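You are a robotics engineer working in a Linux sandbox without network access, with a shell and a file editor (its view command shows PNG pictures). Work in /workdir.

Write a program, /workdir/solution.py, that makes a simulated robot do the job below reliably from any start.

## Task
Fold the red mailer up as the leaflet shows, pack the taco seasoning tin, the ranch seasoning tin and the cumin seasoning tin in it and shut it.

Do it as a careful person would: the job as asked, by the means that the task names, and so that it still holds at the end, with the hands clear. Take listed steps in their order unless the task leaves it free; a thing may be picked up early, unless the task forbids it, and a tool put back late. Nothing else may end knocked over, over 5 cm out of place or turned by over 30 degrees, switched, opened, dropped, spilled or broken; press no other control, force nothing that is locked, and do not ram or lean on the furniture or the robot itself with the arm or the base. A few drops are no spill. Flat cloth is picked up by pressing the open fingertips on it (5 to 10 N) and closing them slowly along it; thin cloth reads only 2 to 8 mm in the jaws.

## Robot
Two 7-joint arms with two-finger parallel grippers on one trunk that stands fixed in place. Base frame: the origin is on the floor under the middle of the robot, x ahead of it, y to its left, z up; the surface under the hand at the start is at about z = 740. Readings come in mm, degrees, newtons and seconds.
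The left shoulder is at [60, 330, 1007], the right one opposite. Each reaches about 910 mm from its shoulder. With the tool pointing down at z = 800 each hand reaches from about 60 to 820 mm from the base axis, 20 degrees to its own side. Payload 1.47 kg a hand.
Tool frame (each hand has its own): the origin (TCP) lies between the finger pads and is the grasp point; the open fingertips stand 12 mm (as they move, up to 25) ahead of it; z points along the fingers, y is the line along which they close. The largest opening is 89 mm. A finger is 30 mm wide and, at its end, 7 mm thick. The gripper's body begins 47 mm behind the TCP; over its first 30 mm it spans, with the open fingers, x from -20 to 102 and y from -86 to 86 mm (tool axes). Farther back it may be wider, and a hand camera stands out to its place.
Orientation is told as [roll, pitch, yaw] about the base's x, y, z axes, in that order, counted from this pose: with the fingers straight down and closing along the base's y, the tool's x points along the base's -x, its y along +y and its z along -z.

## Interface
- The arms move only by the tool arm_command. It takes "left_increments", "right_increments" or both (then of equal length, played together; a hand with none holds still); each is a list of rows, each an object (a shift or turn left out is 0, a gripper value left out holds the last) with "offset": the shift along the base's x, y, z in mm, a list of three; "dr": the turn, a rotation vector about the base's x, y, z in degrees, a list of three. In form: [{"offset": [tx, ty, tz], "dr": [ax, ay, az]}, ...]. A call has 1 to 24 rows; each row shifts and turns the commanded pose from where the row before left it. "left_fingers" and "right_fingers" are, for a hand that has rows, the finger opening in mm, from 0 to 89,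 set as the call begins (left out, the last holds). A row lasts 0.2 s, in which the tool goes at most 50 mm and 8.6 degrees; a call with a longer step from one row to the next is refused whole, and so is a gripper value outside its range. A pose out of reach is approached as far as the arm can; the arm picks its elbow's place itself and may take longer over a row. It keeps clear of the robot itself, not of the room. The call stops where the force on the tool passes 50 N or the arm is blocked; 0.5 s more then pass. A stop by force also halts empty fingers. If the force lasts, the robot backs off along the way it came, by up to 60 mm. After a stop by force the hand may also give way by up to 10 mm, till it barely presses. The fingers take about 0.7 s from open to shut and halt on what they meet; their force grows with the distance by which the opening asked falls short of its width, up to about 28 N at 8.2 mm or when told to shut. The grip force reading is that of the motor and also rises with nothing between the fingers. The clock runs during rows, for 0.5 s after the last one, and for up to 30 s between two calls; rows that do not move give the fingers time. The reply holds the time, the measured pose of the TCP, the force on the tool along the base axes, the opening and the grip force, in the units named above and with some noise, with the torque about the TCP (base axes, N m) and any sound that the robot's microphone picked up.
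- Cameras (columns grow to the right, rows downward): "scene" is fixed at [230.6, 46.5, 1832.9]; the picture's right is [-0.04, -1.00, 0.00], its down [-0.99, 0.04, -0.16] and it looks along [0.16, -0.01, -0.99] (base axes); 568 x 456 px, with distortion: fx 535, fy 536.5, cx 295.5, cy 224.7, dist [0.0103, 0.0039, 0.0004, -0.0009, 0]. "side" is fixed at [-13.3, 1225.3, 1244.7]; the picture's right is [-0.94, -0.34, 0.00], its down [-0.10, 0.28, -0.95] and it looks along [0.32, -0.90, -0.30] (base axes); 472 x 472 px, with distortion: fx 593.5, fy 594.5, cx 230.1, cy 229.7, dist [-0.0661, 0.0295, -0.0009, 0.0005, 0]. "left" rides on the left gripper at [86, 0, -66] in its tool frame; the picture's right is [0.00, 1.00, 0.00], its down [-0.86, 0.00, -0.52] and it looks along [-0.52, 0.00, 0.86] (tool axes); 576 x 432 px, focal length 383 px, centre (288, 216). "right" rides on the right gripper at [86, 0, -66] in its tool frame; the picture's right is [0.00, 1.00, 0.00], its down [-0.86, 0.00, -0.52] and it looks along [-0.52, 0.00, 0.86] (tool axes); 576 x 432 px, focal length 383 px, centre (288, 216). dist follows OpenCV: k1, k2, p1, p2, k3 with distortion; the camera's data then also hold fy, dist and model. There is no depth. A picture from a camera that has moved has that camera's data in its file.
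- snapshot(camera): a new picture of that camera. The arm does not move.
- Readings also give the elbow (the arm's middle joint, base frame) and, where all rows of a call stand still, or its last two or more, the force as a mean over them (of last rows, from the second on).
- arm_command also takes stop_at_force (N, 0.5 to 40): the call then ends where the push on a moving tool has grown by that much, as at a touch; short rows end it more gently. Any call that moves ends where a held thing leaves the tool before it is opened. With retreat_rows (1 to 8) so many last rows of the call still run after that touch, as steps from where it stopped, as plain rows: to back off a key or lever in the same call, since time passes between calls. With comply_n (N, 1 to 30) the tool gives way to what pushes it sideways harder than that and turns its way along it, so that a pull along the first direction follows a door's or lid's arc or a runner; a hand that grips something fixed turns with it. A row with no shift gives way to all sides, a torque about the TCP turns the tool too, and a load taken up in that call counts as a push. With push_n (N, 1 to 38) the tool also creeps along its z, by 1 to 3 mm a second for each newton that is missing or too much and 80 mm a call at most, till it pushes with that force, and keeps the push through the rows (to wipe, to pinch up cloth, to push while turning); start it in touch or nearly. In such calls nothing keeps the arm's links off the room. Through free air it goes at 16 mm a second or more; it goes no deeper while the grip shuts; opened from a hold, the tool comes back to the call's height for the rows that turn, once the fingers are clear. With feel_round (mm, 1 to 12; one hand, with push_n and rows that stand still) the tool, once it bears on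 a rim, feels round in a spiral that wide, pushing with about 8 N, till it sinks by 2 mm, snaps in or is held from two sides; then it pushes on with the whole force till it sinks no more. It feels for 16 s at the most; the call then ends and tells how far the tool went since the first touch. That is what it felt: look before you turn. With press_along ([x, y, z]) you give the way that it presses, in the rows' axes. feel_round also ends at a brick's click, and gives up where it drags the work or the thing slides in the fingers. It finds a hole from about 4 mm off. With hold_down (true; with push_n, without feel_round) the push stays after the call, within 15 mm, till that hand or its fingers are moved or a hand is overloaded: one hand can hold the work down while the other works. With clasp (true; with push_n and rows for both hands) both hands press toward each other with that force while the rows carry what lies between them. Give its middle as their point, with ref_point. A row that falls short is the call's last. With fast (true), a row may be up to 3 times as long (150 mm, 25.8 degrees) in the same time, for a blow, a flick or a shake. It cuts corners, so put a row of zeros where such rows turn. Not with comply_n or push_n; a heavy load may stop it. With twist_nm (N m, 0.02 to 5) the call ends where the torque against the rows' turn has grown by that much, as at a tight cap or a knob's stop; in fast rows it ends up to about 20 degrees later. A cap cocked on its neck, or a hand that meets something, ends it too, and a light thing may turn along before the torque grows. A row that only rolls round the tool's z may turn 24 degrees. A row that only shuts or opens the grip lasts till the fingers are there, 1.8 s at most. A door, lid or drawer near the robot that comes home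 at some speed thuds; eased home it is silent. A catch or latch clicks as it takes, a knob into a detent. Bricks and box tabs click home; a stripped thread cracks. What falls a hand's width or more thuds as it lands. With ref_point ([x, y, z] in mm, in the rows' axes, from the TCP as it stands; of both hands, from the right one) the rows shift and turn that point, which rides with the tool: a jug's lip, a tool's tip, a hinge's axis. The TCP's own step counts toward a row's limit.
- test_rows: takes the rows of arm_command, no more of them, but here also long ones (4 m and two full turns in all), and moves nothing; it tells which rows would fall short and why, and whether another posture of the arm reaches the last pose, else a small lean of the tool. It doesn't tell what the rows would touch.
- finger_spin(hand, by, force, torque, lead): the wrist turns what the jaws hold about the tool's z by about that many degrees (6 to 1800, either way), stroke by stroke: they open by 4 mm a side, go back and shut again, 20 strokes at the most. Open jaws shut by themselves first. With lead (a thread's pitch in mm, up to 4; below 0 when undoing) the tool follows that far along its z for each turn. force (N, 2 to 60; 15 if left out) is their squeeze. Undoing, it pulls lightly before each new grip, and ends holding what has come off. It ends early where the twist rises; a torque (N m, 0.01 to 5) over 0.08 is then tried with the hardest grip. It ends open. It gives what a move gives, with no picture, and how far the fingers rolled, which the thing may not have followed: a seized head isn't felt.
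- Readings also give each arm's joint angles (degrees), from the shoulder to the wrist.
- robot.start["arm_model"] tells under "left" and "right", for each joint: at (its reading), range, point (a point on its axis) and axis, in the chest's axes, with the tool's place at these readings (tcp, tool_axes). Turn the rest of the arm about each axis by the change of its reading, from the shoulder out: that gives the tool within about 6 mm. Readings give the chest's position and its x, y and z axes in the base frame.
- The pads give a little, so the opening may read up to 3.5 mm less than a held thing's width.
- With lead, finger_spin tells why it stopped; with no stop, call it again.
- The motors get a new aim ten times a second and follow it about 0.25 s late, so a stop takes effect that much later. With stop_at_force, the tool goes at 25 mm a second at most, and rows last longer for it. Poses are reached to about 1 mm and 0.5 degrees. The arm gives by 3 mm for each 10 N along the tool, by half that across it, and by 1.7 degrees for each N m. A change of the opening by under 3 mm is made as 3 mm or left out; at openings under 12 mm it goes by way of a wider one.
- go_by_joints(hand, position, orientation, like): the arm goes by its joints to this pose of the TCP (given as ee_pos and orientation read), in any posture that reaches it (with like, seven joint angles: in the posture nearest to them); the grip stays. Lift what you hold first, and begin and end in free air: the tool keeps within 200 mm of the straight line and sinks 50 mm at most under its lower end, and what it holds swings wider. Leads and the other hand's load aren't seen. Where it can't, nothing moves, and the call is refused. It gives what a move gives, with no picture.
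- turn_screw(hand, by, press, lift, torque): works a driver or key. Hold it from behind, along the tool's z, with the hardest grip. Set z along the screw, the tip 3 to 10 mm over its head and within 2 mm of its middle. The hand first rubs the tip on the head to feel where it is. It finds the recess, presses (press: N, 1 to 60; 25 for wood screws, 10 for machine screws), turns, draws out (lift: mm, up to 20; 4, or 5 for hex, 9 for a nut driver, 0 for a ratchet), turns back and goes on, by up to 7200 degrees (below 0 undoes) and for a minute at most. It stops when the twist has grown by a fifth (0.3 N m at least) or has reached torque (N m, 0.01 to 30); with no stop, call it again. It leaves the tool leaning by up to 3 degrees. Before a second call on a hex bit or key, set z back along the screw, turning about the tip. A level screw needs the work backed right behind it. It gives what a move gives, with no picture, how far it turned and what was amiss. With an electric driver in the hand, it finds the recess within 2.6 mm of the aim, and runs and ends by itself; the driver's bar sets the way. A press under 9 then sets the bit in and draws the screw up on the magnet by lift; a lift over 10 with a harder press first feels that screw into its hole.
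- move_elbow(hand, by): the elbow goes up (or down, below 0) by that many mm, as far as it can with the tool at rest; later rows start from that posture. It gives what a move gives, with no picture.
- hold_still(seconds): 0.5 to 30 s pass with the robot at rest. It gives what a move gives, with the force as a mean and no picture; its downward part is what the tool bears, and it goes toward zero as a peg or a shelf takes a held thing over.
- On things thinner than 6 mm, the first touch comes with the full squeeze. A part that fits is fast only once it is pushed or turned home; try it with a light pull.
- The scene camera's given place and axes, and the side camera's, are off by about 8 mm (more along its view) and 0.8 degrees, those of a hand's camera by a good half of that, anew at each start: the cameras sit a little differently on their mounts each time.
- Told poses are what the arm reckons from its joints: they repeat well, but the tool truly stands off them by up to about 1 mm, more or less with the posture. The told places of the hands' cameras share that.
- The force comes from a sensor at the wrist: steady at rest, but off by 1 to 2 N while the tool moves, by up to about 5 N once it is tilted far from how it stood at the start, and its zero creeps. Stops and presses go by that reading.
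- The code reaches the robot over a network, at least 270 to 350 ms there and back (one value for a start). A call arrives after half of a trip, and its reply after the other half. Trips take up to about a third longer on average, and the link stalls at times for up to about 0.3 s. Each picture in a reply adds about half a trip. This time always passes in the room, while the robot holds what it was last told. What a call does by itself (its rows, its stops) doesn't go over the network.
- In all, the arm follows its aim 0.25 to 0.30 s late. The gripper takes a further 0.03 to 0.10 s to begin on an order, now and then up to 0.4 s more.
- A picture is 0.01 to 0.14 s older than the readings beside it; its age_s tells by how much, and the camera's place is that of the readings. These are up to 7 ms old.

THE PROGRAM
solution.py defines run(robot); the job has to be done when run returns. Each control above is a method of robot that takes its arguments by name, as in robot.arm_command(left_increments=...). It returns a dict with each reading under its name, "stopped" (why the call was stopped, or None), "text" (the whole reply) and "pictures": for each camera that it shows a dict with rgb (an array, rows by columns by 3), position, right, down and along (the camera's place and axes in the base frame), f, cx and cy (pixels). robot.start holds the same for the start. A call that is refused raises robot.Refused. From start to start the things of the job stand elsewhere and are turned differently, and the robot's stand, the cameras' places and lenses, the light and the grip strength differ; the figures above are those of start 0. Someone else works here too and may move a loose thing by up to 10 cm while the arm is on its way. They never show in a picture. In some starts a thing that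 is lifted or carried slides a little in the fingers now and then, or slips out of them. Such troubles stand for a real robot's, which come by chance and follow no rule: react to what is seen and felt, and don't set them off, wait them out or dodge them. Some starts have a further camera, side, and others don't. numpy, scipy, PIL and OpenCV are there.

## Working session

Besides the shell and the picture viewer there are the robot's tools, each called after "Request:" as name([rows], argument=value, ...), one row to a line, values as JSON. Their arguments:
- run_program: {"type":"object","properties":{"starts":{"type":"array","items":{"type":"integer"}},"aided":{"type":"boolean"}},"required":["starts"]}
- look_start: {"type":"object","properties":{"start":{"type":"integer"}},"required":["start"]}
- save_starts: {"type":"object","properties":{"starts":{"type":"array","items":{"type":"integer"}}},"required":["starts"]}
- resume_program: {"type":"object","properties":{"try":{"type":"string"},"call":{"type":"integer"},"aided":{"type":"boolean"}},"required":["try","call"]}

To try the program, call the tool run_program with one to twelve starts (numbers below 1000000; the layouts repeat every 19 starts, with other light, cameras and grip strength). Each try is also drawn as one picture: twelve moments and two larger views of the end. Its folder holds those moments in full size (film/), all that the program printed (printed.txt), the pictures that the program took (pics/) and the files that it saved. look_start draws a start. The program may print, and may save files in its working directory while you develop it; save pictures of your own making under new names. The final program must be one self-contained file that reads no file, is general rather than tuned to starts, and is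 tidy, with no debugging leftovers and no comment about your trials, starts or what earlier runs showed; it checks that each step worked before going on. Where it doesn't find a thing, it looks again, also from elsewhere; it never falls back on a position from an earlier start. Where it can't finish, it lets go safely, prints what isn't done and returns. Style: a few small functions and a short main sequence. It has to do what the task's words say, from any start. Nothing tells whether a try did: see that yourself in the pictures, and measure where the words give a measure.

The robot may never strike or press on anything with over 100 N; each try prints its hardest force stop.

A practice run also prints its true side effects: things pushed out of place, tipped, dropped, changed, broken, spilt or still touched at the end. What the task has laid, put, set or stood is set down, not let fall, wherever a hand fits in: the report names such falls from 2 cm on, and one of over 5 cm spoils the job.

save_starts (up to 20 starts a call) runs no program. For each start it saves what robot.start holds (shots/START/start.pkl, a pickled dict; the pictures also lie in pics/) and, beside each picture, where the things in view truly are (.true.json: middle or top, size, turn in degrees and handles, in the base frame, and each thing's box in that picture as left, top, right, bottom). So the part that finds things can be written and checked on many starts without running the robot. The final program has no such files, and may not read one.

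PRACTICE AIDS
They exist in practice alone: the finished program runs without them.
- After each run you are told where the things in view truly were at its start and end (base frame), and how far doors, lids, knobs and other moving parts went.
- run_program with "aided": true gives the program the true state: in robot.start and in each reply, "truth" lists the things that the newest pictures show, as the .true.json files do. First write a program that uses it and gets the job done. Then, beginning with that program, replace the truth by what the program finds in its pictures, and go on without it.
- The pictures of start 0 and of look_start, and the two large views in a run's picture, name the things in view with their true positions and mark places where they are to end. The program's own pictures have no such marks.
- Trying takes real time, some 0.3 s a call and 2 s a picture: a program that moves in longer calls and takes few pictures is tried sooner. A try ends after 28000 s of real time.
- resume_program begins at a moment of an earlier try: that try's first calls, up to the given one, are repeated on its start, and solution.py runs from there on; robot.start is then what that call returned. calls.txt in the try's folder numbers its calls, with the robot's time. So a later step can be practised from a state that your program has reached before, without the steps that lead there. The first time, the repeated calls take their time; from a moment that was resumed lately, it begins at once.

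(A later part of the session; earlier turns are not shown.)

```bash
cd /workdir; ls; cat lib.py
```

```text
e.py
kin.py
lib.py
m.sh
pics
runs
shots
solution.py
start0
tools.py
v
import numpy as np
from scipy.spatial.transform import Rotation as Rot
DOWN = np.diag([-1.,1,-1])
def rot(axis,deg): 
    a=np.array(axis,float); return Rot.from_rotvec(a/np.linalg.norm(a)*deg,degrees=True).as_matrix()
def ori2R(o): return Rot.from_euler('xyz',o,degrees=True).as_matrix()@DOWN
def unit(v): v=np.array(v,float); return v/np.linalg.norm(v)
X,Y,Z=np.eye(3)
def tipz(w): return float(np.interp(w,[0,30,45,60,75,89],[23.3,22.9,21.5,19.3,15.7,10.3]))
SHORT={'back wall':'B','front wall':'F','lid':'Lid','tuck flap':'T','outer wall':'o','wall top':'t','inner wall':'i','back ear':'be','front ear':'fe','lid wing':'w'}
import time
JP=np.array([[0,0,0],[0,0,0],[0,0,293],[52.5,0,293],[-25,0,635.5],[-25,0,635.5],[-101,0,732.5],[-101,0,882.3]],float)
JR=np.array([[-175,175],[-116,118],[-175,175],[-3,181],[-175,175],[-95,178],[-175,175]],float)
SIDE={'right':1,'left':-1}
def fk(h,q):
    R=np.eye(3); t=np.array([60,-330.*SIDE[h],1007]); P=[];A=[]
    for i,d in enumerate(np.radians(q)):
        c,sn=np.cos(d),np.sin(d)
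        if i%2: a=Y; r=np.array([[c,0,sn],[0,1,0],[-sn,0,c]])
        else: a=Z*SIDE[h]; sn*=SIDE[h]; r=np.array([[c,-sn,0],[sn,c,0],[0,0,1]])
        P.append(R@JP[i]+t); A.append(R@a); t=t+R@(JP[i]-r@JP[i]); R=R@r
    return R@JP[7]+t,R@np.diag([-1.,-1,1]),np.array(P),np.array(A)
def ik(h,p,R,q0=None,it=50):
    if q0 is None:
        az=np.degrees(np.arctan2(p[1]+330*SIDE[h],p[0]-60))*SIDE[h]
        best=None
        for j7 in(-120,0,120):
            q,e=ik(h,p,R,[az,0,0,115,0,65,j7],it)
            if best is None or e<best[1]-.1: best=(q,e)
        return best
    q=np.array(q0,float); pref=q.copy()
    for k in range(it):
        p1,R1,P,A=fk(h,q)
        e=np.r_[(p-p1)/200,Rot.from_matrix(R@R1.T).as_rotvec()]
        J=np.vstack([np.cross(A,p1-P).T/200,A.T]); Jp=J.T@np.linalg.inv(J@J.T+1e-4*np.eye(6))
        g=np.radians(pref-q)*np.array([.3,.3,1,.1,.1,.1,0])
        dq=Jp@e+(np.eye(7)-Jp@J)@g*.5*(k<it-8)
        dq*=min(1,.3/max(1e-9,np.abs(dq).max()))
        q=np.clip(q+np.degrees(dq),JR[:,0],JR[:,1])
    return q,np.linalg.norm(e)*200
def R2ori(R): return [float(x) for x in Rot.from_matrix(R@DOWN).as_euler('xyz',degrees=True)]
class Bot:
    def __init__(s,robot):
        s.r=robot; s.last=robot.start; s.cmd={}; s.w={}
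        for h in('left','right'): s.sync(h); s.w[h]=s.last[h+'_width']
        s.o=np.array([0,0,740.]); s.B=np.eye(3); s.n=0; s.t0=time.time()
    def sync(s,h): s.cmd[h]=(np.array(s.last[h+'_ee_pos']),ori2R(s.last[h+'_orientation']))
    def truth(s): return {t['name']:t for t in s.last.get('truth',[])}
    def frame(s):
        m=s.truth()['red mailer']; s.o=np.array([*m['centre'][:2],740.]); s.B=rot(Z,m['yaw'])
    def pose(s,tip,yaw,lean=(0,0),w=0):
        """tip in box frame; yaw as base yaw when box yaw=-90; lean=(toward u, toward v) of the hand's body in degrees"""
        R=rot(Z,yaw+90)@DOWN
        l=np.hypot(*lean)
        if l>0: R=rot([-lean[1],lean[0],0],l)@R
        R=s.B@R
        return s.o+s.B@np.array(tip,float)-R[:,2]*tipz(w),R
    def rows(s,path,mm,deg):
        """path: list of dict hand->(p,R)"""
        hands=sorted({h for q in path for h in q}); cur={h:s.cmd[h] for h in hands}; out={h:[] for h in hands}
        for q in path:
            d={}
            for h in hands:
                p,R=q.get(h,cur[h]); d[h]=(p-cur[h][0],Rot.from_matrix(R@cur[h][1].T).as_rotvec(degrees=True)); cur[h]=(p,R)
            n=max(1,int(np.ceil(max(max(np.linalg.norm(a)/mm,np.linalg.norm(b)/deg) for a,b in d.values())-1e-6)))
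            for h in hands: out[h]+=[{'offset':[float(x) for x in d[h][0]/n],'dr':[float(x) for x in d[h][1]/n]}]*n
        return out,cur
    def move(s,path,mm=30,deg=7,fingers=None,tag='',**kw):
        out,cur=s.rows(path,mm,deg); n=len(next(iter(out.values())))
        for k in range(0,n,24):
            a={h+'_increments':out[h][k:k+24] for h in out}
            for h,f in (fingers or {}).items(): a[h+'_fingers']=f; s.w[h]=f
            s.last=s.r.arm_command(**a,**kw); s.n+=1
            x=[l for l in s.last['text'].split('\n') if l and 'joints allow' not in l and not l.startswith(('t:','left_','right_','chest','truth'))]
            if x: print('   TEXT',' | '.join(x)[:300])
            if s.last['stopped']: break
        s.cmd.update(cur)
        for h in out:
            e=np.linalg.norm(np.array(s.last[h+'_ee_pos'])-cur[h][0])
            s.err=s.B.T@(np.array(s.last[h+'_ee_pos'])-cur[h][0])
            if s.last['stopped'] or 'push_n' in kw: s.sync(h)
            if e>18 and not s.last['stopped'] and 'push_n' not in kw: print('!! short',h,s.err.round(),s.last[h+'_joint angles']); s.sync(h)
        if tag is not None: s.log(tag,list(out))
        return s.last
    def go(s,h,*poses,f=None,**kw): return s.move([{h:p} for p in poses],fingers=None if f is None else {h:f},**kw)
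    def shift(s,h,d,**kw):
        p,R=s.cmd[h]; return s.go(h,(p+s.B@np.array(d,float),R),**kw)
    def tip(s,h):
        R=ori2R(s.last[h+'_orientation']); return s.B.T@(np.array(s.last[h+'_ee_pos'])+R[:,2]*tipz(s.last[h+'_width'])-s.o)
    def angles(s):
        o=[]
        for n,t in sorted(s.truth().items()):
            if 'now' in t and abs(t['now'])>.4:
                n=n[11:]; p=''
                for k in('left ','right '):
                    if n.startswith(k): p=k[0].upper(); n=n[len(k):]
                o.append(f"{p}{SHORT[n]}={t['now']:.0f}")
        m=s.truth().get('red mailer')
        if m: o.append('box%s/%.0f/t%s'%(np.round(s.B.T@(np.array(m['centre'])-s.o)).astype(int),m['yaw'],m['tilt']))
        return ' '.join(o)
    def log(s,tag,hands=('left','right')):
        f=lambda v:'('+','.join('%.1f'%x for x in v)+')'
        print(s.n,'%.0fs/%.0f'%(s.last['t'],time.time()-s.t0),tag,*[f"{h[0].upper()}{f(s.tip(h))}F{f(s.B.T@np.array(s.last[h+'_wrist_force']))}" for h in hands],s.angles(),('STOP '+str(s.last['stopped'])[:60]) if s.last['stopped'] else '')
    def joints(s,h,pose,tag='joints'):
        q,e=ik(h,*pose)
        s.last=s.r.go_by_joints(hand=h,position=[float(x) for x in pose[0]],orientation=R2ori(pose[1]),like=[float(x) for x in q]); s.n+=1
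        s.sync(h)
        if tag: s.log(tag,[h])
    def test(s,h,pose,sync=0):
        if sync: s.sync(h)
        out,_=s.rows([{h:pose}],4000,700); r=s.r.test_rows(**{h+'_increments':out[h]}); s.n+=1; return r['text']
    def snap(s,c):
        r=s.r.snapshot(camera=c); s.n+=1
        if 'truth' in r: s.last['truth']=r['truth']
        return r['pictures'][c]
    def wait(s,t,tag='wait'):
        s.last=s.r.hold_still(seconds=t); s.n+=1; s.log(tag)
L,R='left','right'
def cs(a): return np.cos(np.radians(a)),np.sin(np.radians(a))
def toolR(x,lean=0):
    """fingers down, camera toward x, body leaning toward x (box frame)"""
    c,s=cs(lean); x=unit(x); tx=x*c-Z*s; tz=-Z*c-x*s
    return np.column_stack([tx,np.cross(tz,tx),tz])
def W(b,pt,Rm,local=(0,0,0),w=0):
    """pose with the tool point local (from the tips' middle) at pt"""
    return b.o+b.B@(np.array(pt,float)-Rm@(np.array(local,float)+Z*tipz(w))),b.B@Rm
def stage(b,poses,fingers):
    for h in poses:
        b.joints(h,(np.array([400,-300.*SIDE[h],1030]),poses[h][1]),tag=None)
    b.move([{h:(p+Z*120,Rm) for h,(p,Rm) in poses.items()}],fingers=fingers,mm=45,tag=None)
    b.move([poses],tag='staged')
def hold(b,h,n=24): b.go(h,*[b.cmd[h]]*8,push_n=n,hold_down=True,press_along=[0,0,-1],tag='hold')
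def lift(b,h,h0,d,Le,Lr,N,angles):
    """h0 hinge, Le edge distance, friction lift"""
    Rm=toolR(d); P=lambda r,z: W(b,h0*[1,1,0]+d*r+Z*z,Rm,(-15.5,0,0))
    b.go(h,*[b.cmd[h]]*5,push_n=3,press_along=[0,0,-1],tag='touch')
    z=b.tip(h)[2]
    b.go(h,P(Le+.5,z-.3),tag='near')
    pa=lambda a:[float(x) for x in b.B@(-d*cs(a)[0]-Z*cs(a)[1])]
    b.go(h,*[b.cmd[h]]*5,push_n=N,press_along=pa(0),tag='push')
    for a0,a1 in zip(angles,angles[1:]):
        p,Rw=b.cmd[h]
        b.go(h,*[(p+b.B@(d*(cs(a)[0]-cs(a0)[0])+Z*(cs(a)[1]-cs(a0)[1]))*Lr,Rw) for a in np.linspace(a0,a1,6)[1:]],push_n=N,press_along=pa(a0*.8),tag=f'lift{a1}')
    return z
def wallpose(b,h0,d,Lw,a,lean=0,depth=12,flip=1):
    c,s=cs(a); e=d*c+Z*s; n=d*s-Z*c; Rm=toolR(d*flip,lean*flip)
    if a<=90-lean:
        edge=h0+e*Lw+n*1.5; dep=min(depth,(edge[2]-1.5-31*cs(lean)[1])/cs(lean)[0])
        return W(b,edge,Rm,(-15.5*flip,0,-dep))
    return W(b,h0+e*(Lw-depth)+n*1.5,Rm,(-15.5*flip,0,0))
def travel(b,goals,fingers=None,up=150,tag='at'):
    """goals: hand->pose; up, across (wrist wound like the joints), down"""
    paths={}
    for h,(p,Rm) in goals.items():
        p0,R0=b.cmd[h]; z=740+up
        a=np.array([*p0[:2],max(p0[2],z)]); c=np.array([*p[:2],max(p[2],z)])
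        q0=np.array(b.last[h+'_joint angles']); q1,_=ik(h,p,Rm)
        Rs=[fk(h,q0+(q1-q0)*t)[1] for t in np.linspace(0,1,9)[1:-1]]+[Rm]
        paths[h]=[(a,R0)]+[(a+(c-a)*(k+1)/8,Rs[k]) for k in range(8)]+[(p,Rm)]
    b.move([{h:paths[h][k] for h in paths} for k in range(9)],mm=48,deg=8.4,fingers=fingers,tag=None)
    b.move([{h:paths[h][k] for h in paths} for k in(8,9,9)],mm=35,tag=tag)
def home(b):
    for h in(L,R): b.joints(h,(np.array([400,-300.*SIDE[h],1000]),rot(Z,90*SIDE[h])@DOWN),tag=None)
def force(b,h): return b.B.T@np.array(b.last[h+'_wrist_force'])
def press(b,h,n=22,pull=(0,0,0)):
    b.go(h,*[b.cmd[h]]*7,push_n=n*.6,press_along=[0,0,-1],tag=None); b.shift(h,np.array(pull)-Z*n*.2,mm=3,tag='hold')
def leave(b,h,*steps,tag='off',**kw):
    p,Rm=b.cmd[h]; P=[(p+b.B@np.array(x,float),Rm) for x in np.cumsum(steps,0)]
    b.go(h,*P,P[-1],tag=tag,**kw); b.sync(h)
def edgepose(b,c,n,flip=1): return W(b,np.array(c,float)-unit(n)*6+Z*1.5,toolR(-unit(n)*flip),(-15.5*flip,0,0))
def lift3(b,h,c,n,hinge,d,N,amax,Nend=None,parts=3):
    """c edge point, n push direction, hinge point, d outward"""
    n=unit(n); c=np.array(c,float); ax=np.cross(d,Z)
    b.go(h,*[b.cmd[h]]*6,push_n=min(5,N*.6),press_along=[0,0,-1],tag='touch')
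    b.go(h,*[b.cmd[h]]*(8 if N>6 else 14),push_n=N,press_along=[float(x) for x in b.B@n],tag='push')
    p,Rw=b.cmd[h]; z0=force(b,h)[2]/2
    at=lambda a: rot(ax,a)@(c-hinge+n*np.interp(a,[10,amax],[N,Nend or N])/1.8)+Z*z0*min(1,a/4)
    for A in (amax*np.linspace(0,1,13)[1:]**1.4).reshape(parts,-1):
        b.go(h,*[(p+b.B@(at(a)-at(0)),Rw) for a in A],tag=f'lift{A[-1]:.0f}')
def ang(b,n): return b.truth().get('red mailer '+n,{}).get('now')
def see(b): b.snap('scene'); b.log('see',[])
def around(b,h,pose,f=None,up=120,tag='at',clear=250):
    """one hand: up, out from the other hand, round it while the wrist turns, in, down"""
    o=np.array(b.last[(L if h==R else R)+'_ee_pos']); p0,R0=b.cmd[h]; p,Rm=pose; z=max(740+up,0)
    q0=np.array(b.last[h+'_joint angles']); q1,_=ik(h,p,Rm)
    def polar(x): d=x-o; return np.hypot(*d[:2]),np.arctan2(d[0],-SIDE[h]*d[1])
    def cart(r,a,z): return np.array([o[0]+r*np.sin(a),o[1]-SIDE[h]*r*np.cos(a),z])
    (r0,a0),(r1,a1)=polar(p0),polar(p); z0,z1=max(p0[2],z),max(p[2],z)
    c=clear if abs(q1[6]-q0[6])>50 else 0
    path=[(cart(r0,a0,z0),R0),(cart(max(r0,c),a0,z0),R0)]
    for t in np.linspace(0,1,9)[1:]:
        path.append((cart(max(r0+(r1-r0)*t,c),a0+(a1-a0)*t,z0+(z1-z0)*t),fk(h,q0+(q1-q0)*t)[1] if t<1 else Rm))
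    path.append((cart(r1,a1,z1),Rm))
    b.go(h,*path,mm=48,deg=8.4,f=f,tag=None)
    b.go(h,pose,pose,mm=35,tag=tag)
def sweeper(b,h,h0,d,Lw,depth=12,step=15,mm=22,flip=1):
    def sweep(a0,a1):
        P=lambda a: wallpose(b,np.array(h0),d,Lw,a,0,depth,flip)
        b.go(h,*[P(a) for a in np.linspace(a0,a1,2+int(abs(a1-a0)/step))],P(a1),P(a1),mm=mm,tag=f'a{a1}')
    return sweep
```

```bash
cd /workdir; cat e.py; cat tools.py; cat m.sh; ls runs; ls start0/pics
```

```text
def run(robot):
    b=Bot(robot); b.frame(); home(b); x=int(b.o[0])
    if x==394:
        Rm=toolR((.6,.8,0)); sy=np.sign(Rm[1,1]); c=np.array([128,122.5,0])
        travel(b,{L:W(b,(70,-25,6),toolR(-X),w=40),R:W(b,c+(2,4,1.5),Rm,(-15.5,-7*sy,0))},{L:40,R:0})
        press(b,L,30,(0,4,0)); b.snap('right')
        lift3(b,R,c,(-.2,-1,0),np.array([0,61.5,1.5]),Y,15,50,10,parts=4); b.snap('right')
        leave(b,R,(10,15,0),(60,30,0)); see(b)
        return
    c=(30,-124.5,0)
    travel(b,{L:W(b,(25,10,6),toolR(-X),w=40),R:edgepose(b,c,Y)},{L:40,R:0})
    press(b,L,30,(0,-5,0))
    lift3(b,R,c,Y,np.array([0,-61.5,0]),-Y,14,62,8,parts=2)
    leave(b,R,(0,-35,3),(0,0,30)); see(b)
    if ang(b,'front wall')<15: return
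    leave(b,L,(0,0,25),tag=None); b.frame()
    travel(b,{L:W(b,(-50,30,6),toolR(-X,10),w=20),R:wallpose(b,np.array([70,-61.5,1.5]),-Y,63,10)},{L:20},up=70)
    press(b,L,28)
    sweep=sweeper(b,R,(70,-61.5,1.5),-Y,63)
    def ear(e0,e1,side=1):
        def P(e):
            c,s=cs(e); n=np.array([s,-c,0])*side
            return W(b,np.array([100,-61.5,25])+np.array([c,s,0])*40+n*1.5+np.sign(n)*(9,15.5,0),toolR(-Y))
        b.go(R,*[P(e) for e in np.linspace(e0,e1,2+int(abs(e1-e0)/15))],P(e1),mm=15,tag=f'ear{e1}'); return P
    if x==448:
        sweep(10,90); sweep(90,30); sweep(30,120); sweep(120,55)
        sweep(55,135); sweep(135,55); sweep(55,150); sweep(150,65);  sweep(65,160); b.snap('scene'); sweep(160,70); b.wait(3); sweep(70,172); sweep(172,70); see(b)
    else:
        for k in range(2): sweep(10 if k==0 else 40,100); sweep(100,35)
        sweep(40,100); b.wait(10); sweep(100,35)
        # reverse
        def back(a): 
            c,s=cs(a); return W(b,np.array([70,-61.5-55*c+2*s,1.5+55*s+2*c]),toolR(-Y),(15.5,0,0))
        b.go(R,W(b,(70,-120,90),toolR(-Y)),W(b,(70,-60,90),toolR(-Y)),back(70),tag=None)
        for a in(35,20,3): b.go(R,*[back(t) for t in np.linspace(70,a,5)],back(a),tag=f'rev{a}'); b.go(R,*[back(t) for t in np.linspace(a,70,5)],back(70),tag='rel')
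        b.go(R,W(b,(70,-60,90),toolR(-Y)),W(b,(70,-150,90),toolR(-Y)),tag=None)
        sweep(3,165); sweep(165,60); see(b); b.frame()
        b.go(R,W(b,(70,-120,90),toolR(-Y)),W(b,(150,-25,90),toolR(-Y)),tag=None)
        ear(20,-20,-1); ear(-20,-45,-1); ear(-45,20,-1); see(b)
import json,cv2,numpy as np
def load(path):
    c=json.load(open(path.replace('.png','.json')))
    c={k:(np.array(v) if isinstance(v,list) else v) for k,v in c.items()}
    c['rgb']=cv2.imread(path)[:,:,::-1].copy()
    return c
def project(c,P):
    d=np.asarray(P,float)-c['position']
    z=d@c['along']; x=d@c['right']/z; y=d@c['down']/z
    if 'dist' in c:
        k1,k2,p1,p2,k3=c['dist']; r2=x*x+y*y; g=1+r2*(k1+r2*(k2+r2*k3))
        x,y=x*g+2*p1*x*y+p2*(r2+2*x*x), y*g+p1*(r2+2*y*y)+2*p2*x*y
    return np.stack([c['cx']+c['f']*x,c['cy']+c.get('fy',c['f'])*y],-1)
def ortho(c,org,yaw,ur,vr,z,s):
    u,v=np.meshgrid(np.arange(ur[0],ur[1],1/s),np.arange(vr[1],vr[0],-1/s))
    a=np.radians(yaw)
    P=np.stack([org[0]+u*np.cos(a)-v*np.sin(a),org[1]+u*np.sin(a)+v*np.cos(a),u*0+z],-1)
    q=project(c,P).astype(np.float32)
    return cv2.remap(c['rgb'],q[...,0],q[...,1],cv2.INTER_CUBIC)
def mosaic(paths,out,cols=3,scale=1,rot=False):
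    ims=[cv2.imread(p) for p in paths]
    if rot: ims=[i[::-1,::-1] for i in ims]
    h=max(i.shape[0] for i in ims); w=max(i.shape[1] for i in ims)
    ims=[np.pad(i,((0,h-i.shape[0]),(0,w-i.shape[1]),(0,0))) for i in ims]
    for i,p in zip(ims,paths): cv2.putText(i,p.split('/')[-1][:-4],(4,16),0,.55,(0,255,255),1)
    while len(ims)%cols: ims.append(np.zeros_like(ims[0]))
    m=np.vstack([np.hstack(ims[k:k+cols]) for k in range(0,len(ims),cols)])
    cv2.imwrite(out,cv2.resize(m,None,fx=scale,fy=scale,interpolation=cv2.INTER_AREA if scale<1 else cv2.INTER_CUBIC))
#!/bin/bash
# m.sh [cols] [scale] [pattern] [run]: mosaic of the program's own pictures in the last run
d=${4:-$(ls -d runs/* | tail -1)}
python3 -c "
from tools import *
import glob,re
p=[x for x in sorted(glob.glob('$d/pics/*.png')) if '/000_' not in x and re.search('${3:-.}',x.split('/')[-1])]
print([x.split('/')[-1][:-4] for x in p]); mosaic(p,'v/a.png',${1:-3},${2:-0.8})"
002_start0
003_start0
004_start0
005_start0
006_start14
007_start14
008_start14
009_start14
010_start1
010_start11
010_start14
011_start11
011_start4
012_start11
012_start3
012_start4
013_start11
013_start2
013_start3
014_start1
014_start11
014_start4
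015_start1
015_start11
015_start4
016_start11
016_start14
016_start2
016_start4
017_start11
017_start2
017_start4
018_start1
018_start11
019_start1
019_start11
019_start4
000_left.json
000_left.png
000_right.json
000_right.png
000_scene.json
000_scene.png
000_side.json
000_side.png
```

View /workdir/start0/pics/000_scene.png

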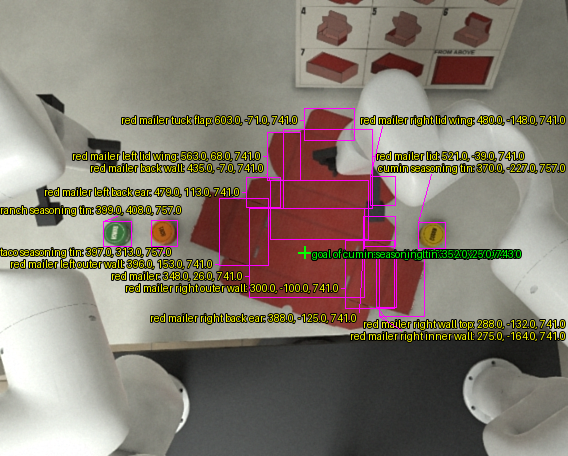

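View /workdir/start0/pics/000_side.png

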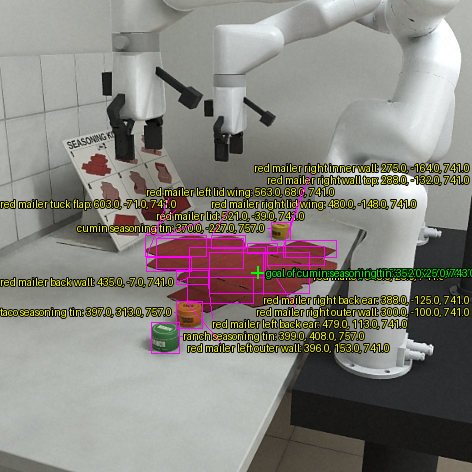

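```bash
cd /workdir; ls v; ls runs/002_start0/pics runs/003_start0/pics runs/004_start0/pics; cat shots/14/pics/000_scene.true.json | head -c 5000
```

```text
a.png
b.png
c.png
sc0.png
sc12.png
sc18.png
sc6.png
runs/002_start0/pics:
000_left.json
000_left.png
000_right.json
000_right.png
000_scene.json
000_scene.png
000_side.json
000_side.png
002_right.json
002_right.png
004_right.json
004_right.png
007_right.json
007_right.png
008_side.json
008_side.png
010_right.json
010_right.png
011_side.json
011_side.png
012_scene.json
012_scene.png

runs/003_start0/pics:
000_left.json
000_left.png
000_right.json
000_right.png
000_scene.json
000_scene.png
000_side.json
000_side.png
002_right.json
002_right.png
004_right.json
004_right.png
007_right.json
007_right.png
009_right.json
009_right.png
011_right.json
011_right.png
019_side.json
019_side.png
023_side.json
023_side.png
026_side.json
026_side.png

runs/004_start0/pics:
000_left.json
000_left.png
000_right.json
000_right.png
000_scene.json
000_scene.png
000_side.json
000_side.png
006_right.json
006_right.png
009_right.json
009_right.png
012_right.json
012_right.png
015_right.json
015_right.png
017_right.json
017_right.png
020_right.json
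020_right.png
022_right.json
022_right.png
025_right.json
025_right.png
{"time_s": 0.0, "things": [{"name": "red mailer", "centre": [385.0, 10.0, 741.0], "size": [206.0, 123.0, 3.0], "yaw": -88.0, "tilt": 0, "foot_top_z": [740.0, 743.0], "box": [278, 243, 375, 325]}, {"name": "taco seasoning tin", "centre": [709.0, 197.0, 757.0], "size": [47.0, 47.0, 34.0], "yaw": -174.0, "tilt": 0, "foot_top_z": [740.0, 774.0], "box": [199, 185, 220, 207]}, {"name": "red mailer inside", "top": [389.0, 11.0, 743.0], "size": [162.0, 96.0], "yaw": -88.0}, {"name": "ranch seasoning tin", "centre": [582.0, 234.0, 757.0], "size": [47.0, 47.0, 34.0], "yaw": 3.0, "tilt": 0, "foot_top_z": [740.0, 774.0], "box": [202, 235, 223, 256]}, {"name": "cumin seasoning tin", "centre": [635.0, -228.0, 757.0], "size": [47.0, 47.0, 34.0], "yaw": 145.0, "tilt": 0, "foot_top_z": [740.0, 774.0], "box": [360, 149, 379, 170]}, {"name": "red mailer left inner wall", "centre": [377.0, 214.0, 741.0], "handles": [[376.0, 238.0, 741.0]], "moves": "turns", "axis": [1.0, 0.04, 0.0], "pivot": [378.0, 183.0, 741.0], "now": 0.0, "shut_open": [90.0, 0.0], "box": [230, 292, 273, 347]}, {"name": "red mailer left wall top", "centre": [378.0, 180.0, 741.0], "moves": "turns", "axis": [1.0, 0.04, 0.0], "pivot": [378.0, 177.0, 741.0], "now": 0.0, "shut_open": [90.0, 0.0], "box": [253, 291, 275, 336]}, {"name": "red mailer left back ear", "centre": [472.0, 141.0, 741.0], "handles": [[467.0, 163.0, 741.0]], "moves": "turns", "axis": [1.0, 0.04, 0.0], "pivot": [475.0, 114.0, 741.0], "now": 0.0, "shut_open": [90.0, 0.0], "box": [251, 256, 278, 286]}, {"name": "red mailer left outer wall", "centre": [380.0, 145.0, 741.0], "moves": "turns", "axis": [1.0, 0.04, 0.0], "pivot": [381.0, 114.0, 741.0], "now": 0.0, "shut_open": [90.0, 0.0], "box":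 [254, 278, 300, 337]}, {"name": "red mailer right wall top", "centre": [392.0, -159.0, 741.0], "moves": "turns", "axis": [-1.0, -0.04, 0.0], "pivot": [392.0, -156.0, 741.0], "now": 0.0, "shut_open": [90.0, 0.0], "box": [375, 232, 399, 274]}, {"name": "red mailer left lid wing", "centre": [566.0, 133.0, 741.0], "handles": [[578.0, 156.0, 741.0]], "moves": "turns", "axis": [1.0, 0.04, 0.0], "pivot": [564.0, 110.0, 741.0], "now": 0.0, "shut_open": [90.0, 0.0], "box": [237, 216, 271, 254]}, {"name": "red mailer right outer wall", "centre": [391.0, -124.0, 741.0], "moves": "turns", "axis": [-1.0, -0.04, 0.0], "pivot": [389.0, -93.0, 741.0], "now": 0.0, "shut_open": [90.0, 0.0], "box": [352, 232, 398, 287]}, {"name": "red mailer right back ear", "centre": [482.0, -113.0, 741.0], "handles": [[479.0, -135.0, 741.0]], "moves": "turns", "axis": [-1.0, -0.04, 0.0], "pivot": [483.0, -86.0, 741.0], "now": 0.0, "shut_open": [90.0, 0.0], "box": [340, 218, 370, 242]}, {"name": "red mailer right inner wall", "centre": [394.0, -194.0, 741.0], "handles": [[395.0, -217.0, 741.0]], "moves": "turns", "axis": [-1.0, -0.04, 0.0], "pivot": [392.0, -163.0, 741.0], "now": 0.0, "shut_open": [90.0, 0.0], "box": [377, 223, 420, 273]}, {"name": "red mailer left front ear", "centre": [288.0, 134.0, 741.0], "handles": [[291.0, 156.0, 741.0]], "moves": "turns", "axis": [1.0, 0.04, 0.0], "pivot": [287.0, 106.0, 741.0], "now": -0.0, "shut_open": [90.0, 0.0], "box": [281, 325, 312, 354]}, {"name": "red mailer right front ear", "centre": [299.0, -121.0, 741.0], "handles": [[304.0, -142.0, 741.0]], "moves": "turns", "axis": [-1.0, -0.04, 0.0], "pivot": [296.0, -93.0, 741.0], "now": -0.0, "shut_open": [90.0, 0.0], "box": [375, 279, 403, 311]}]}
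```

```bash
cd /workdir; ls runs/017_start2; for s in 11 2 4; do echo == $s; cat runs/017_start$s/printed.txt | cut -c1-200; done; echo; cat runs/019_start4/printed.txt | cut -c1-200
```

```text
calls.txt
film
film.png
pics
printed.txt
solution.py
== 11
   TEXT left joints allow a turn about the tool's z of: [210.0, -130.0] | right joints allow a turn about the tool's z of: [230.0, -120.0]
   TEXT left joints allow a turn about the tool's z of: [200.0, -160.0] | right joints allow a turn about the tool's z of: [290.0, -60.0]
   TEXT left joints allow a turn about the tool's z of: [240.0, -180.0] | right joints allow a turn about the tool's z of: [330.0, -100.0]
5 19s/38 at L(-62.0,21.8,7.1)F(0.1,0.5,0.5) R(-62.3,-146.5,3.2)F(0.1,0.4,0.2) e(-0.4,-1.5,0.7) box[0 0 1]/-97/t0 
   TEXT left joints allow a turn about the tool's z of: [240.0, -180.0]
   TEXT left joints allow a turn about the tool's z of: [240.0, -180.0]
7 23s/53 hold L(-61.1,23.2,5.9)F(-3.4,-3.5,26.3) e(-0.2,4.8,5.8) box[1 1 1]/-97/t0 
   TEXT right joints allow a turn about the tool's z of: [330.0, -100.0]
8 25s/58 touch R(-62.5,-146.9,1.0)F(1.6,-1.0,5.7) e(-0.6,-1.9,-1.5) box[1 1 1]/-97/t0 
   TEXT right joints allow a turn about the tool's z of: [330.0, -100.0]
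9 28s/68 push R(-63.5,-136.8,1.1)F(2.2,-13.4,9.9) e(-1.1,10.3,0.1) box[1 2 1]/-97/t0 
   TEXT right joints allow a turn about the tool's z of: [330.0, -100.0]
10 29s/76 lift14 R(-61.7,-134.3,10.4)F(-0.0,-9.5,-1.2) e(1.7,0.8,-5.9) F=8 box[2 4 1]/-97/t0 
   TEXT right joints allow a turn about the tool's z of: [330.0, -100.0]
11 31s/85 lift28 R(-61.1,-129.6,25.1)F(0.5,-11.5,-0.3) e(2.2,-0.0,-5.6) F=22 box[2 5 1]/-96/t0 
   TEXT right joints allow a turn about the tool's z of: [330.0, -100.0]
12 33s/90 lift42 R(-61.4,-120.9,39.9)F(2.7,-12.7,4.2) e(2.0,-0.2,-3.4) F=38 box[2 6 1]/-97/t0 
   TEXT right joints allow a turn about the tool's z of: [330.0, -100.0]
13 34s/95 off R(-62.4,-142.4,40.4)F(-0.4,-0.0,0.0) e(1.1,8.0,-2.9) F=13 box[2 6 1]/-97/t0 
   TEXT right joints allow a turn about the tool's z of: [340.0, -60.0]
14 36s/102 down R(79.3,-136.4,1.0)F(-0.7,0.9,0.9) e(1.4,8.5,-2.5) F=13 box[2 6 1]/-97/t0 
   TEXT right joints allow a turn about the tool's z of: [310.0, -40.0]
15 40s/114 a90 R(79.0,-71.6,50.0)F(0.4,-4.1,2.4) e(1.1,6.8,-2.5) F=69 box[ 8 19  1]/-89/t0 
   TEXT right joints allow a turn about the tool's z of: [300.0, -50.0]
16 42s/123 a30 R(78.8,-124.0,17.0)F(0.1,0.4,-0.3) e(0.9,8.1,-2.7) F=34 box[ 8 19  1]/-89/t0 
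   TEXT right joints allow a turn about the tool's z of: [350.0, -40.0]
17 45s/133 a120 R(79.4,-44.6,42.9)F(-0.0,0.1,0.0) e(1.5,8.1,-3.5) F=34 box[ 8 19  1]/-89/t0 
   TEXT right joints allow a turn about the tool's z of: [300.0, -50.0]
18 47s/140 a55 R(79.0,-106.7,37.6)F(0.0,-0.1,0.0) e(1.1,7.5,-2.6) F=34 box[ 8 19  1]/-89/t0 
   TEXT right joints allow a turn about the tool's z of: [350.0, -40.0]
19 50s/147 a135 R(78.8,-34.1,35.4)F(-0.0,0.2,0.1) e(1.0,7.8,-3.2) F=34 box[ 8 19  1]/-89/t0 
   TEXT right joints allow a turn about the tool's z of: [300.0, -50.0]
20 53s/157 a55 R(79.0,-106.4,38.0)F(-0.1,0.5,0.2) e(1.2,7.8,-2.2) F=34 box[ 8 19  1]/-89/t0 
   TEXT right joints allow a turn about the tool's z of: [350.0, -40.0]
21 56s/166 a150 R(78.7,-25.1,25.1)F(0.2,0.2,0.1) e(0.9,8.3,-3.2) F=34 box[ 8 19  1]/-89/t0 
   TEXT right joints allow a turn about the tool's z of: [300.0, -50.0]
22 58s/176 a65 R(78.7,-96.8,43.3)F(0.2,0.2,0.0) e(0.9,8.0,-2.7) F=34 box[ 8 19  1]/-89/t0 
   TEXT right joints allow a turn about the tool's z of: [350.0, -80.0]
23 61s/186 a160 R(79.7,-21.1,17.8)F(0.4,0.5,-0.2) e(1.9,8.4,-2.6) F=34 box[ 8 19  1]/-89/t0 
   TEXT right joints allow a turn about the tool's z of: [300.0, -40.0]
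25 64s/200 a70 R(78.9,-91.2,45.8)F(0.3,0.1,-0.2) e(1.0,8.6,-2.4) F=34 box[ 8 19  1]/-89/t0 
26 68s/212 wait L(-60.8,27.2,5.1)F(-1.7,4.4,21.2) R(78.8,-91.4,45.9)F(0.3,0.2,-0.1) e(1.0,8.6,-2.4) F=34 box[ 8 19  1]/-89/t0 
   TEXT right joints allow a turn about the tool's z of: [350.0, -80.0]
27 71s/223 a172 R(78.6,-18.6,7.4)F(0.2,0.1,0.2) e(0.8,8.0,-2.7) F=34 box[ 8 19  1]/-89/t0 
   TEXT right joints allow a turn about the tool's z of: [300.0, -40.0]
28 74s/233 a70 R(78.9,-91.5,45.2)F(-0.1,0.5,0.0) e(1.1,8.3,-3.0) F=34 box[ 8 19  1]/-89/t0 
== 2
   TEXT left joints allow a turn about the tool's z of: [120.0, -220.0] | right joints allow a turn about the tool's z of: [230.0, -140.0]
   TEXT right hand out of reach, approached as far as the arm can: row 11 (row 11: the arm is stretched; short by 3.0 mm and 1.0 degrees) | left joints allow a turn about the tool's z of: [50.0, -340.
!! short left [-38. -33.  18.] [29.6, 12.9, 3.9, 110.9, -1.2, 56.2, -123.2]
!! short right [ 51. -50.  14.] [12.4, 68.4, 11.3, 20.8, -9.7, 89.7, -103.8]
   TEXT right hand out of reach, approached as far as the arm can: row 1 (row 1: the arm is stretched; short by 10.0 mm and 5.0 degrees) | left joints allow a turn about the tool's z of: [50.0, -310.0
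!! short left [-32. -28. 138.] [29.3, 13.9, 4.8, 109.9, -1.6, 56.2, -128.4]
!! short right [ 50. -50. 139.] [12.5, 68.0, 11.2, 21.7, -9.8, 89.4, -104.3]
5 22s/39 at L(-32.4,-28.1,144.1)F(-0.2,0.2,0.1) R(49.9,275.4,141.5)F(-0.4,0.4,-0.1) e(50.4,-50.4,139.0) box[0 0 1]/-111/t0 
   TEXT left joints allow a turn about the tool's z of: [50.0, -340.0]
   TEXT left joints allow a turn about the tool's z of: [50.0, -340.0]
7 26s/46 hold L(-32.7,-24.7,99.8)F(0.2,0.1,-0.2) e(-0.4,0.1,-0.6) box[0 0 1]/-111/t0 
   TEXT right joints allow a turn about the tool's z of: [280.0, -70.0]
8 28s/49 touch R(49.9,275.6,125.2)F(-0.1,0.1,0.1) e(0.0,0.2,-16.3) box[0 0 1]/-111/t0 
   TEXT right joints allow a turn about the tool's z of: [280.0, -70.0]
9 30s/53 push R(49.0,256.3,124.5)F(-0.2,0.5,-0.2) e(-0.8,-19.3,-0.7) box[0 0 1]/-111/t0 
   TEXT right joints allow a turn about the tool's z of: [280.0, -70.0]
10 32s/56 lift9 R(49.6,252.3,162.4)F(-0.6,0.2,-0.7) e(0.6,-0.5,0.0) box[0 0 1]/-111/t0 
   TEXT right joints allow a turn about the tool's z of: [280.0, -70.0]
11 34s/58 lift18 R(49.3,242.3,198.6)F(-0.4,0.3,-0.6) e(0.3,-1.2,-0.5) box[0 0 1]/-111/t0 
   TEXT right joints allow a turn about the tool's z of: [280.0, -70.0]
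12 35s/61 lift27 R(50.0,228.0,234.1)F(-0.1,0.1,0.0) e(1.0,-0.5,0.2) box[0 0 1]/-111/t0 
   TEXT right hand out of reach, approached as far as the arm can: row 1 (row 1: the arm is stretched; short by 7.0 mm and 0.0 degrees) | right joints allow a turn about the tool's z of: [280.0, -70.0
!! short right [  3. -27.   1.] [13.8, 56.6, 9.4, 26.7, -7.4, 95.6, -102.7]
14 37s/66 off R(51.7,241.5,234.9)F(-0.4,0.7,1.2) e(2.7,-27.1,1.0) box[0 0 1]/-111/t0 
15 37s/68 x L(-32.3,-24.7,100.2)F(0.1,-0.2,-0.3) R(51.7,241.5,234.9)F(-0.4,0.7,1.2) e(2.7,-27.1,1.0) box[0 0 1]/-111/t0 
== 4
   TEXT left joints allow a turn about the tool's z of: [270.0, -120.0] | right joints allow a turn about the tool's z of: [70.0, -280.0]
   TEXT left joints allow a turn about the tool's z of: [270.0, -150.0] | right joints allow a turn about the tool's z of: [60.0, -330.0]
4 18s/31 at L(-61.6,20.4,7.0)F(-0.0,-0.8,3.7) R(-62.1,-100.8,5.2)F(-0.1,-0.1,0.3) e(-0.1,-1.2,-0.3) box[0 0 1]/-66/t0 
   TEXT left joints allow a turn about the tool's z of: [270.0, -150.0]
   TEXT left joints allow a turn about the tool's z of: [270.0, -150.0]
6 22s/43 hold L(-59.4,21.4,6.1)F(-6.6,0.1,26.7) e(0.3,4.7,5.6) box[0 0 1]/-66/t0 
   TEXT right joints allow a turn about the tool's z of: [60.0, -330.0]
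7 24s/49 touch R(-61.9,-100.0,3.8)F(1.2,-1.1,5.7) e(0.1,-0.3,-1.9) box[0 0 1]/-66/t0 
   TEXT right joints allow a turn about the tool's z of: [110.0, -330.0]
8 27s/57 push R(-62.6,-92.7,3.2)F(1.4,-15.4,12.1) e(-0.7,7.8,-1.0) box[0 1 1]/-66/t0 
   TEXT right joints allow a turn about the tool's z of: [60.0, -330.0] | stopped in row 3 (right hand): the held thing left the tool; the commanded pose is now the measured one
9 29s/63 lift14 R(-62.1,-91.9,8.0)F(0.2,0.5,0.0) e(0.5,-1.1,-9.8) F=1 box[1 2 1]/-66/t0 STOP stopped in row 3 (right hand): the held thing left the tool;
   TEXT right joints allow a turn about the tool's z of: [60.0, -330.0]
10 31s/70 lift28 R(-62.1,-86.1,30.3)F(0.6,-0.7,-2.6) e(0.6,-0.6,-1.8) F=1 box[1 2 1]/-66/t0 
   TEXT right joints allow a turn about the tool's z of: [60.0, -330.0]
11 33s/75 lift42 R(-61.2,-81.4,37.8)F(1.5,-4.2,-11.0) e(1.4,-4.3,-6.7) F=1 box[1 2 1]/-66/t0 
   TEXT right joints allow a turn about the tool's z of: [60.0, -330.0]
12 34s/79 off R(-61.9,-106.7,43.6)F(0.1,0.2,0.3) e(0.7,-0.2,-1.2) F=1 box[1 2 1]/-66/t0 

5 25s/65 at L(25.5,9.6,7.7)F(0.1,-0.2,0.3) R(30.8,-145.3,0.9)F(1.2,0.3,3.9) box[0 0 1]/-66/t0 
7 30s/85 hold L(28.6,10.0,4.0)F(-7.4,1.3,23.5) box[1 1 1]/-66/t0 
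8 32s/95 touch R(30.5,-145.5,0.9)F(2.5,0.7,5.1) box[1 1 1]/-66/t0 
9 34s/110 push R(30.0,-139.1,1.2)F(0.1,-14.6,14.2) box[1 1 1]/-66/t0 
10 36s/121 lift23 R(29.9,-129.1,28.7)F(0.4,0.1,0.2) box[1 1 1]/-66/t0 
11 39s/130 lift62 R(29.9,-104.8,57.9)F(0.2,0.2,0.9) box[1 1 1]/-66/t0 
12 41s/139 off R(29.9,-140.3,90.4)F(0.2,-0.1,0.3) box[1 1 1]/-66/t0 
13 41s/143 see box[1 1 1]/-66/t0 
```

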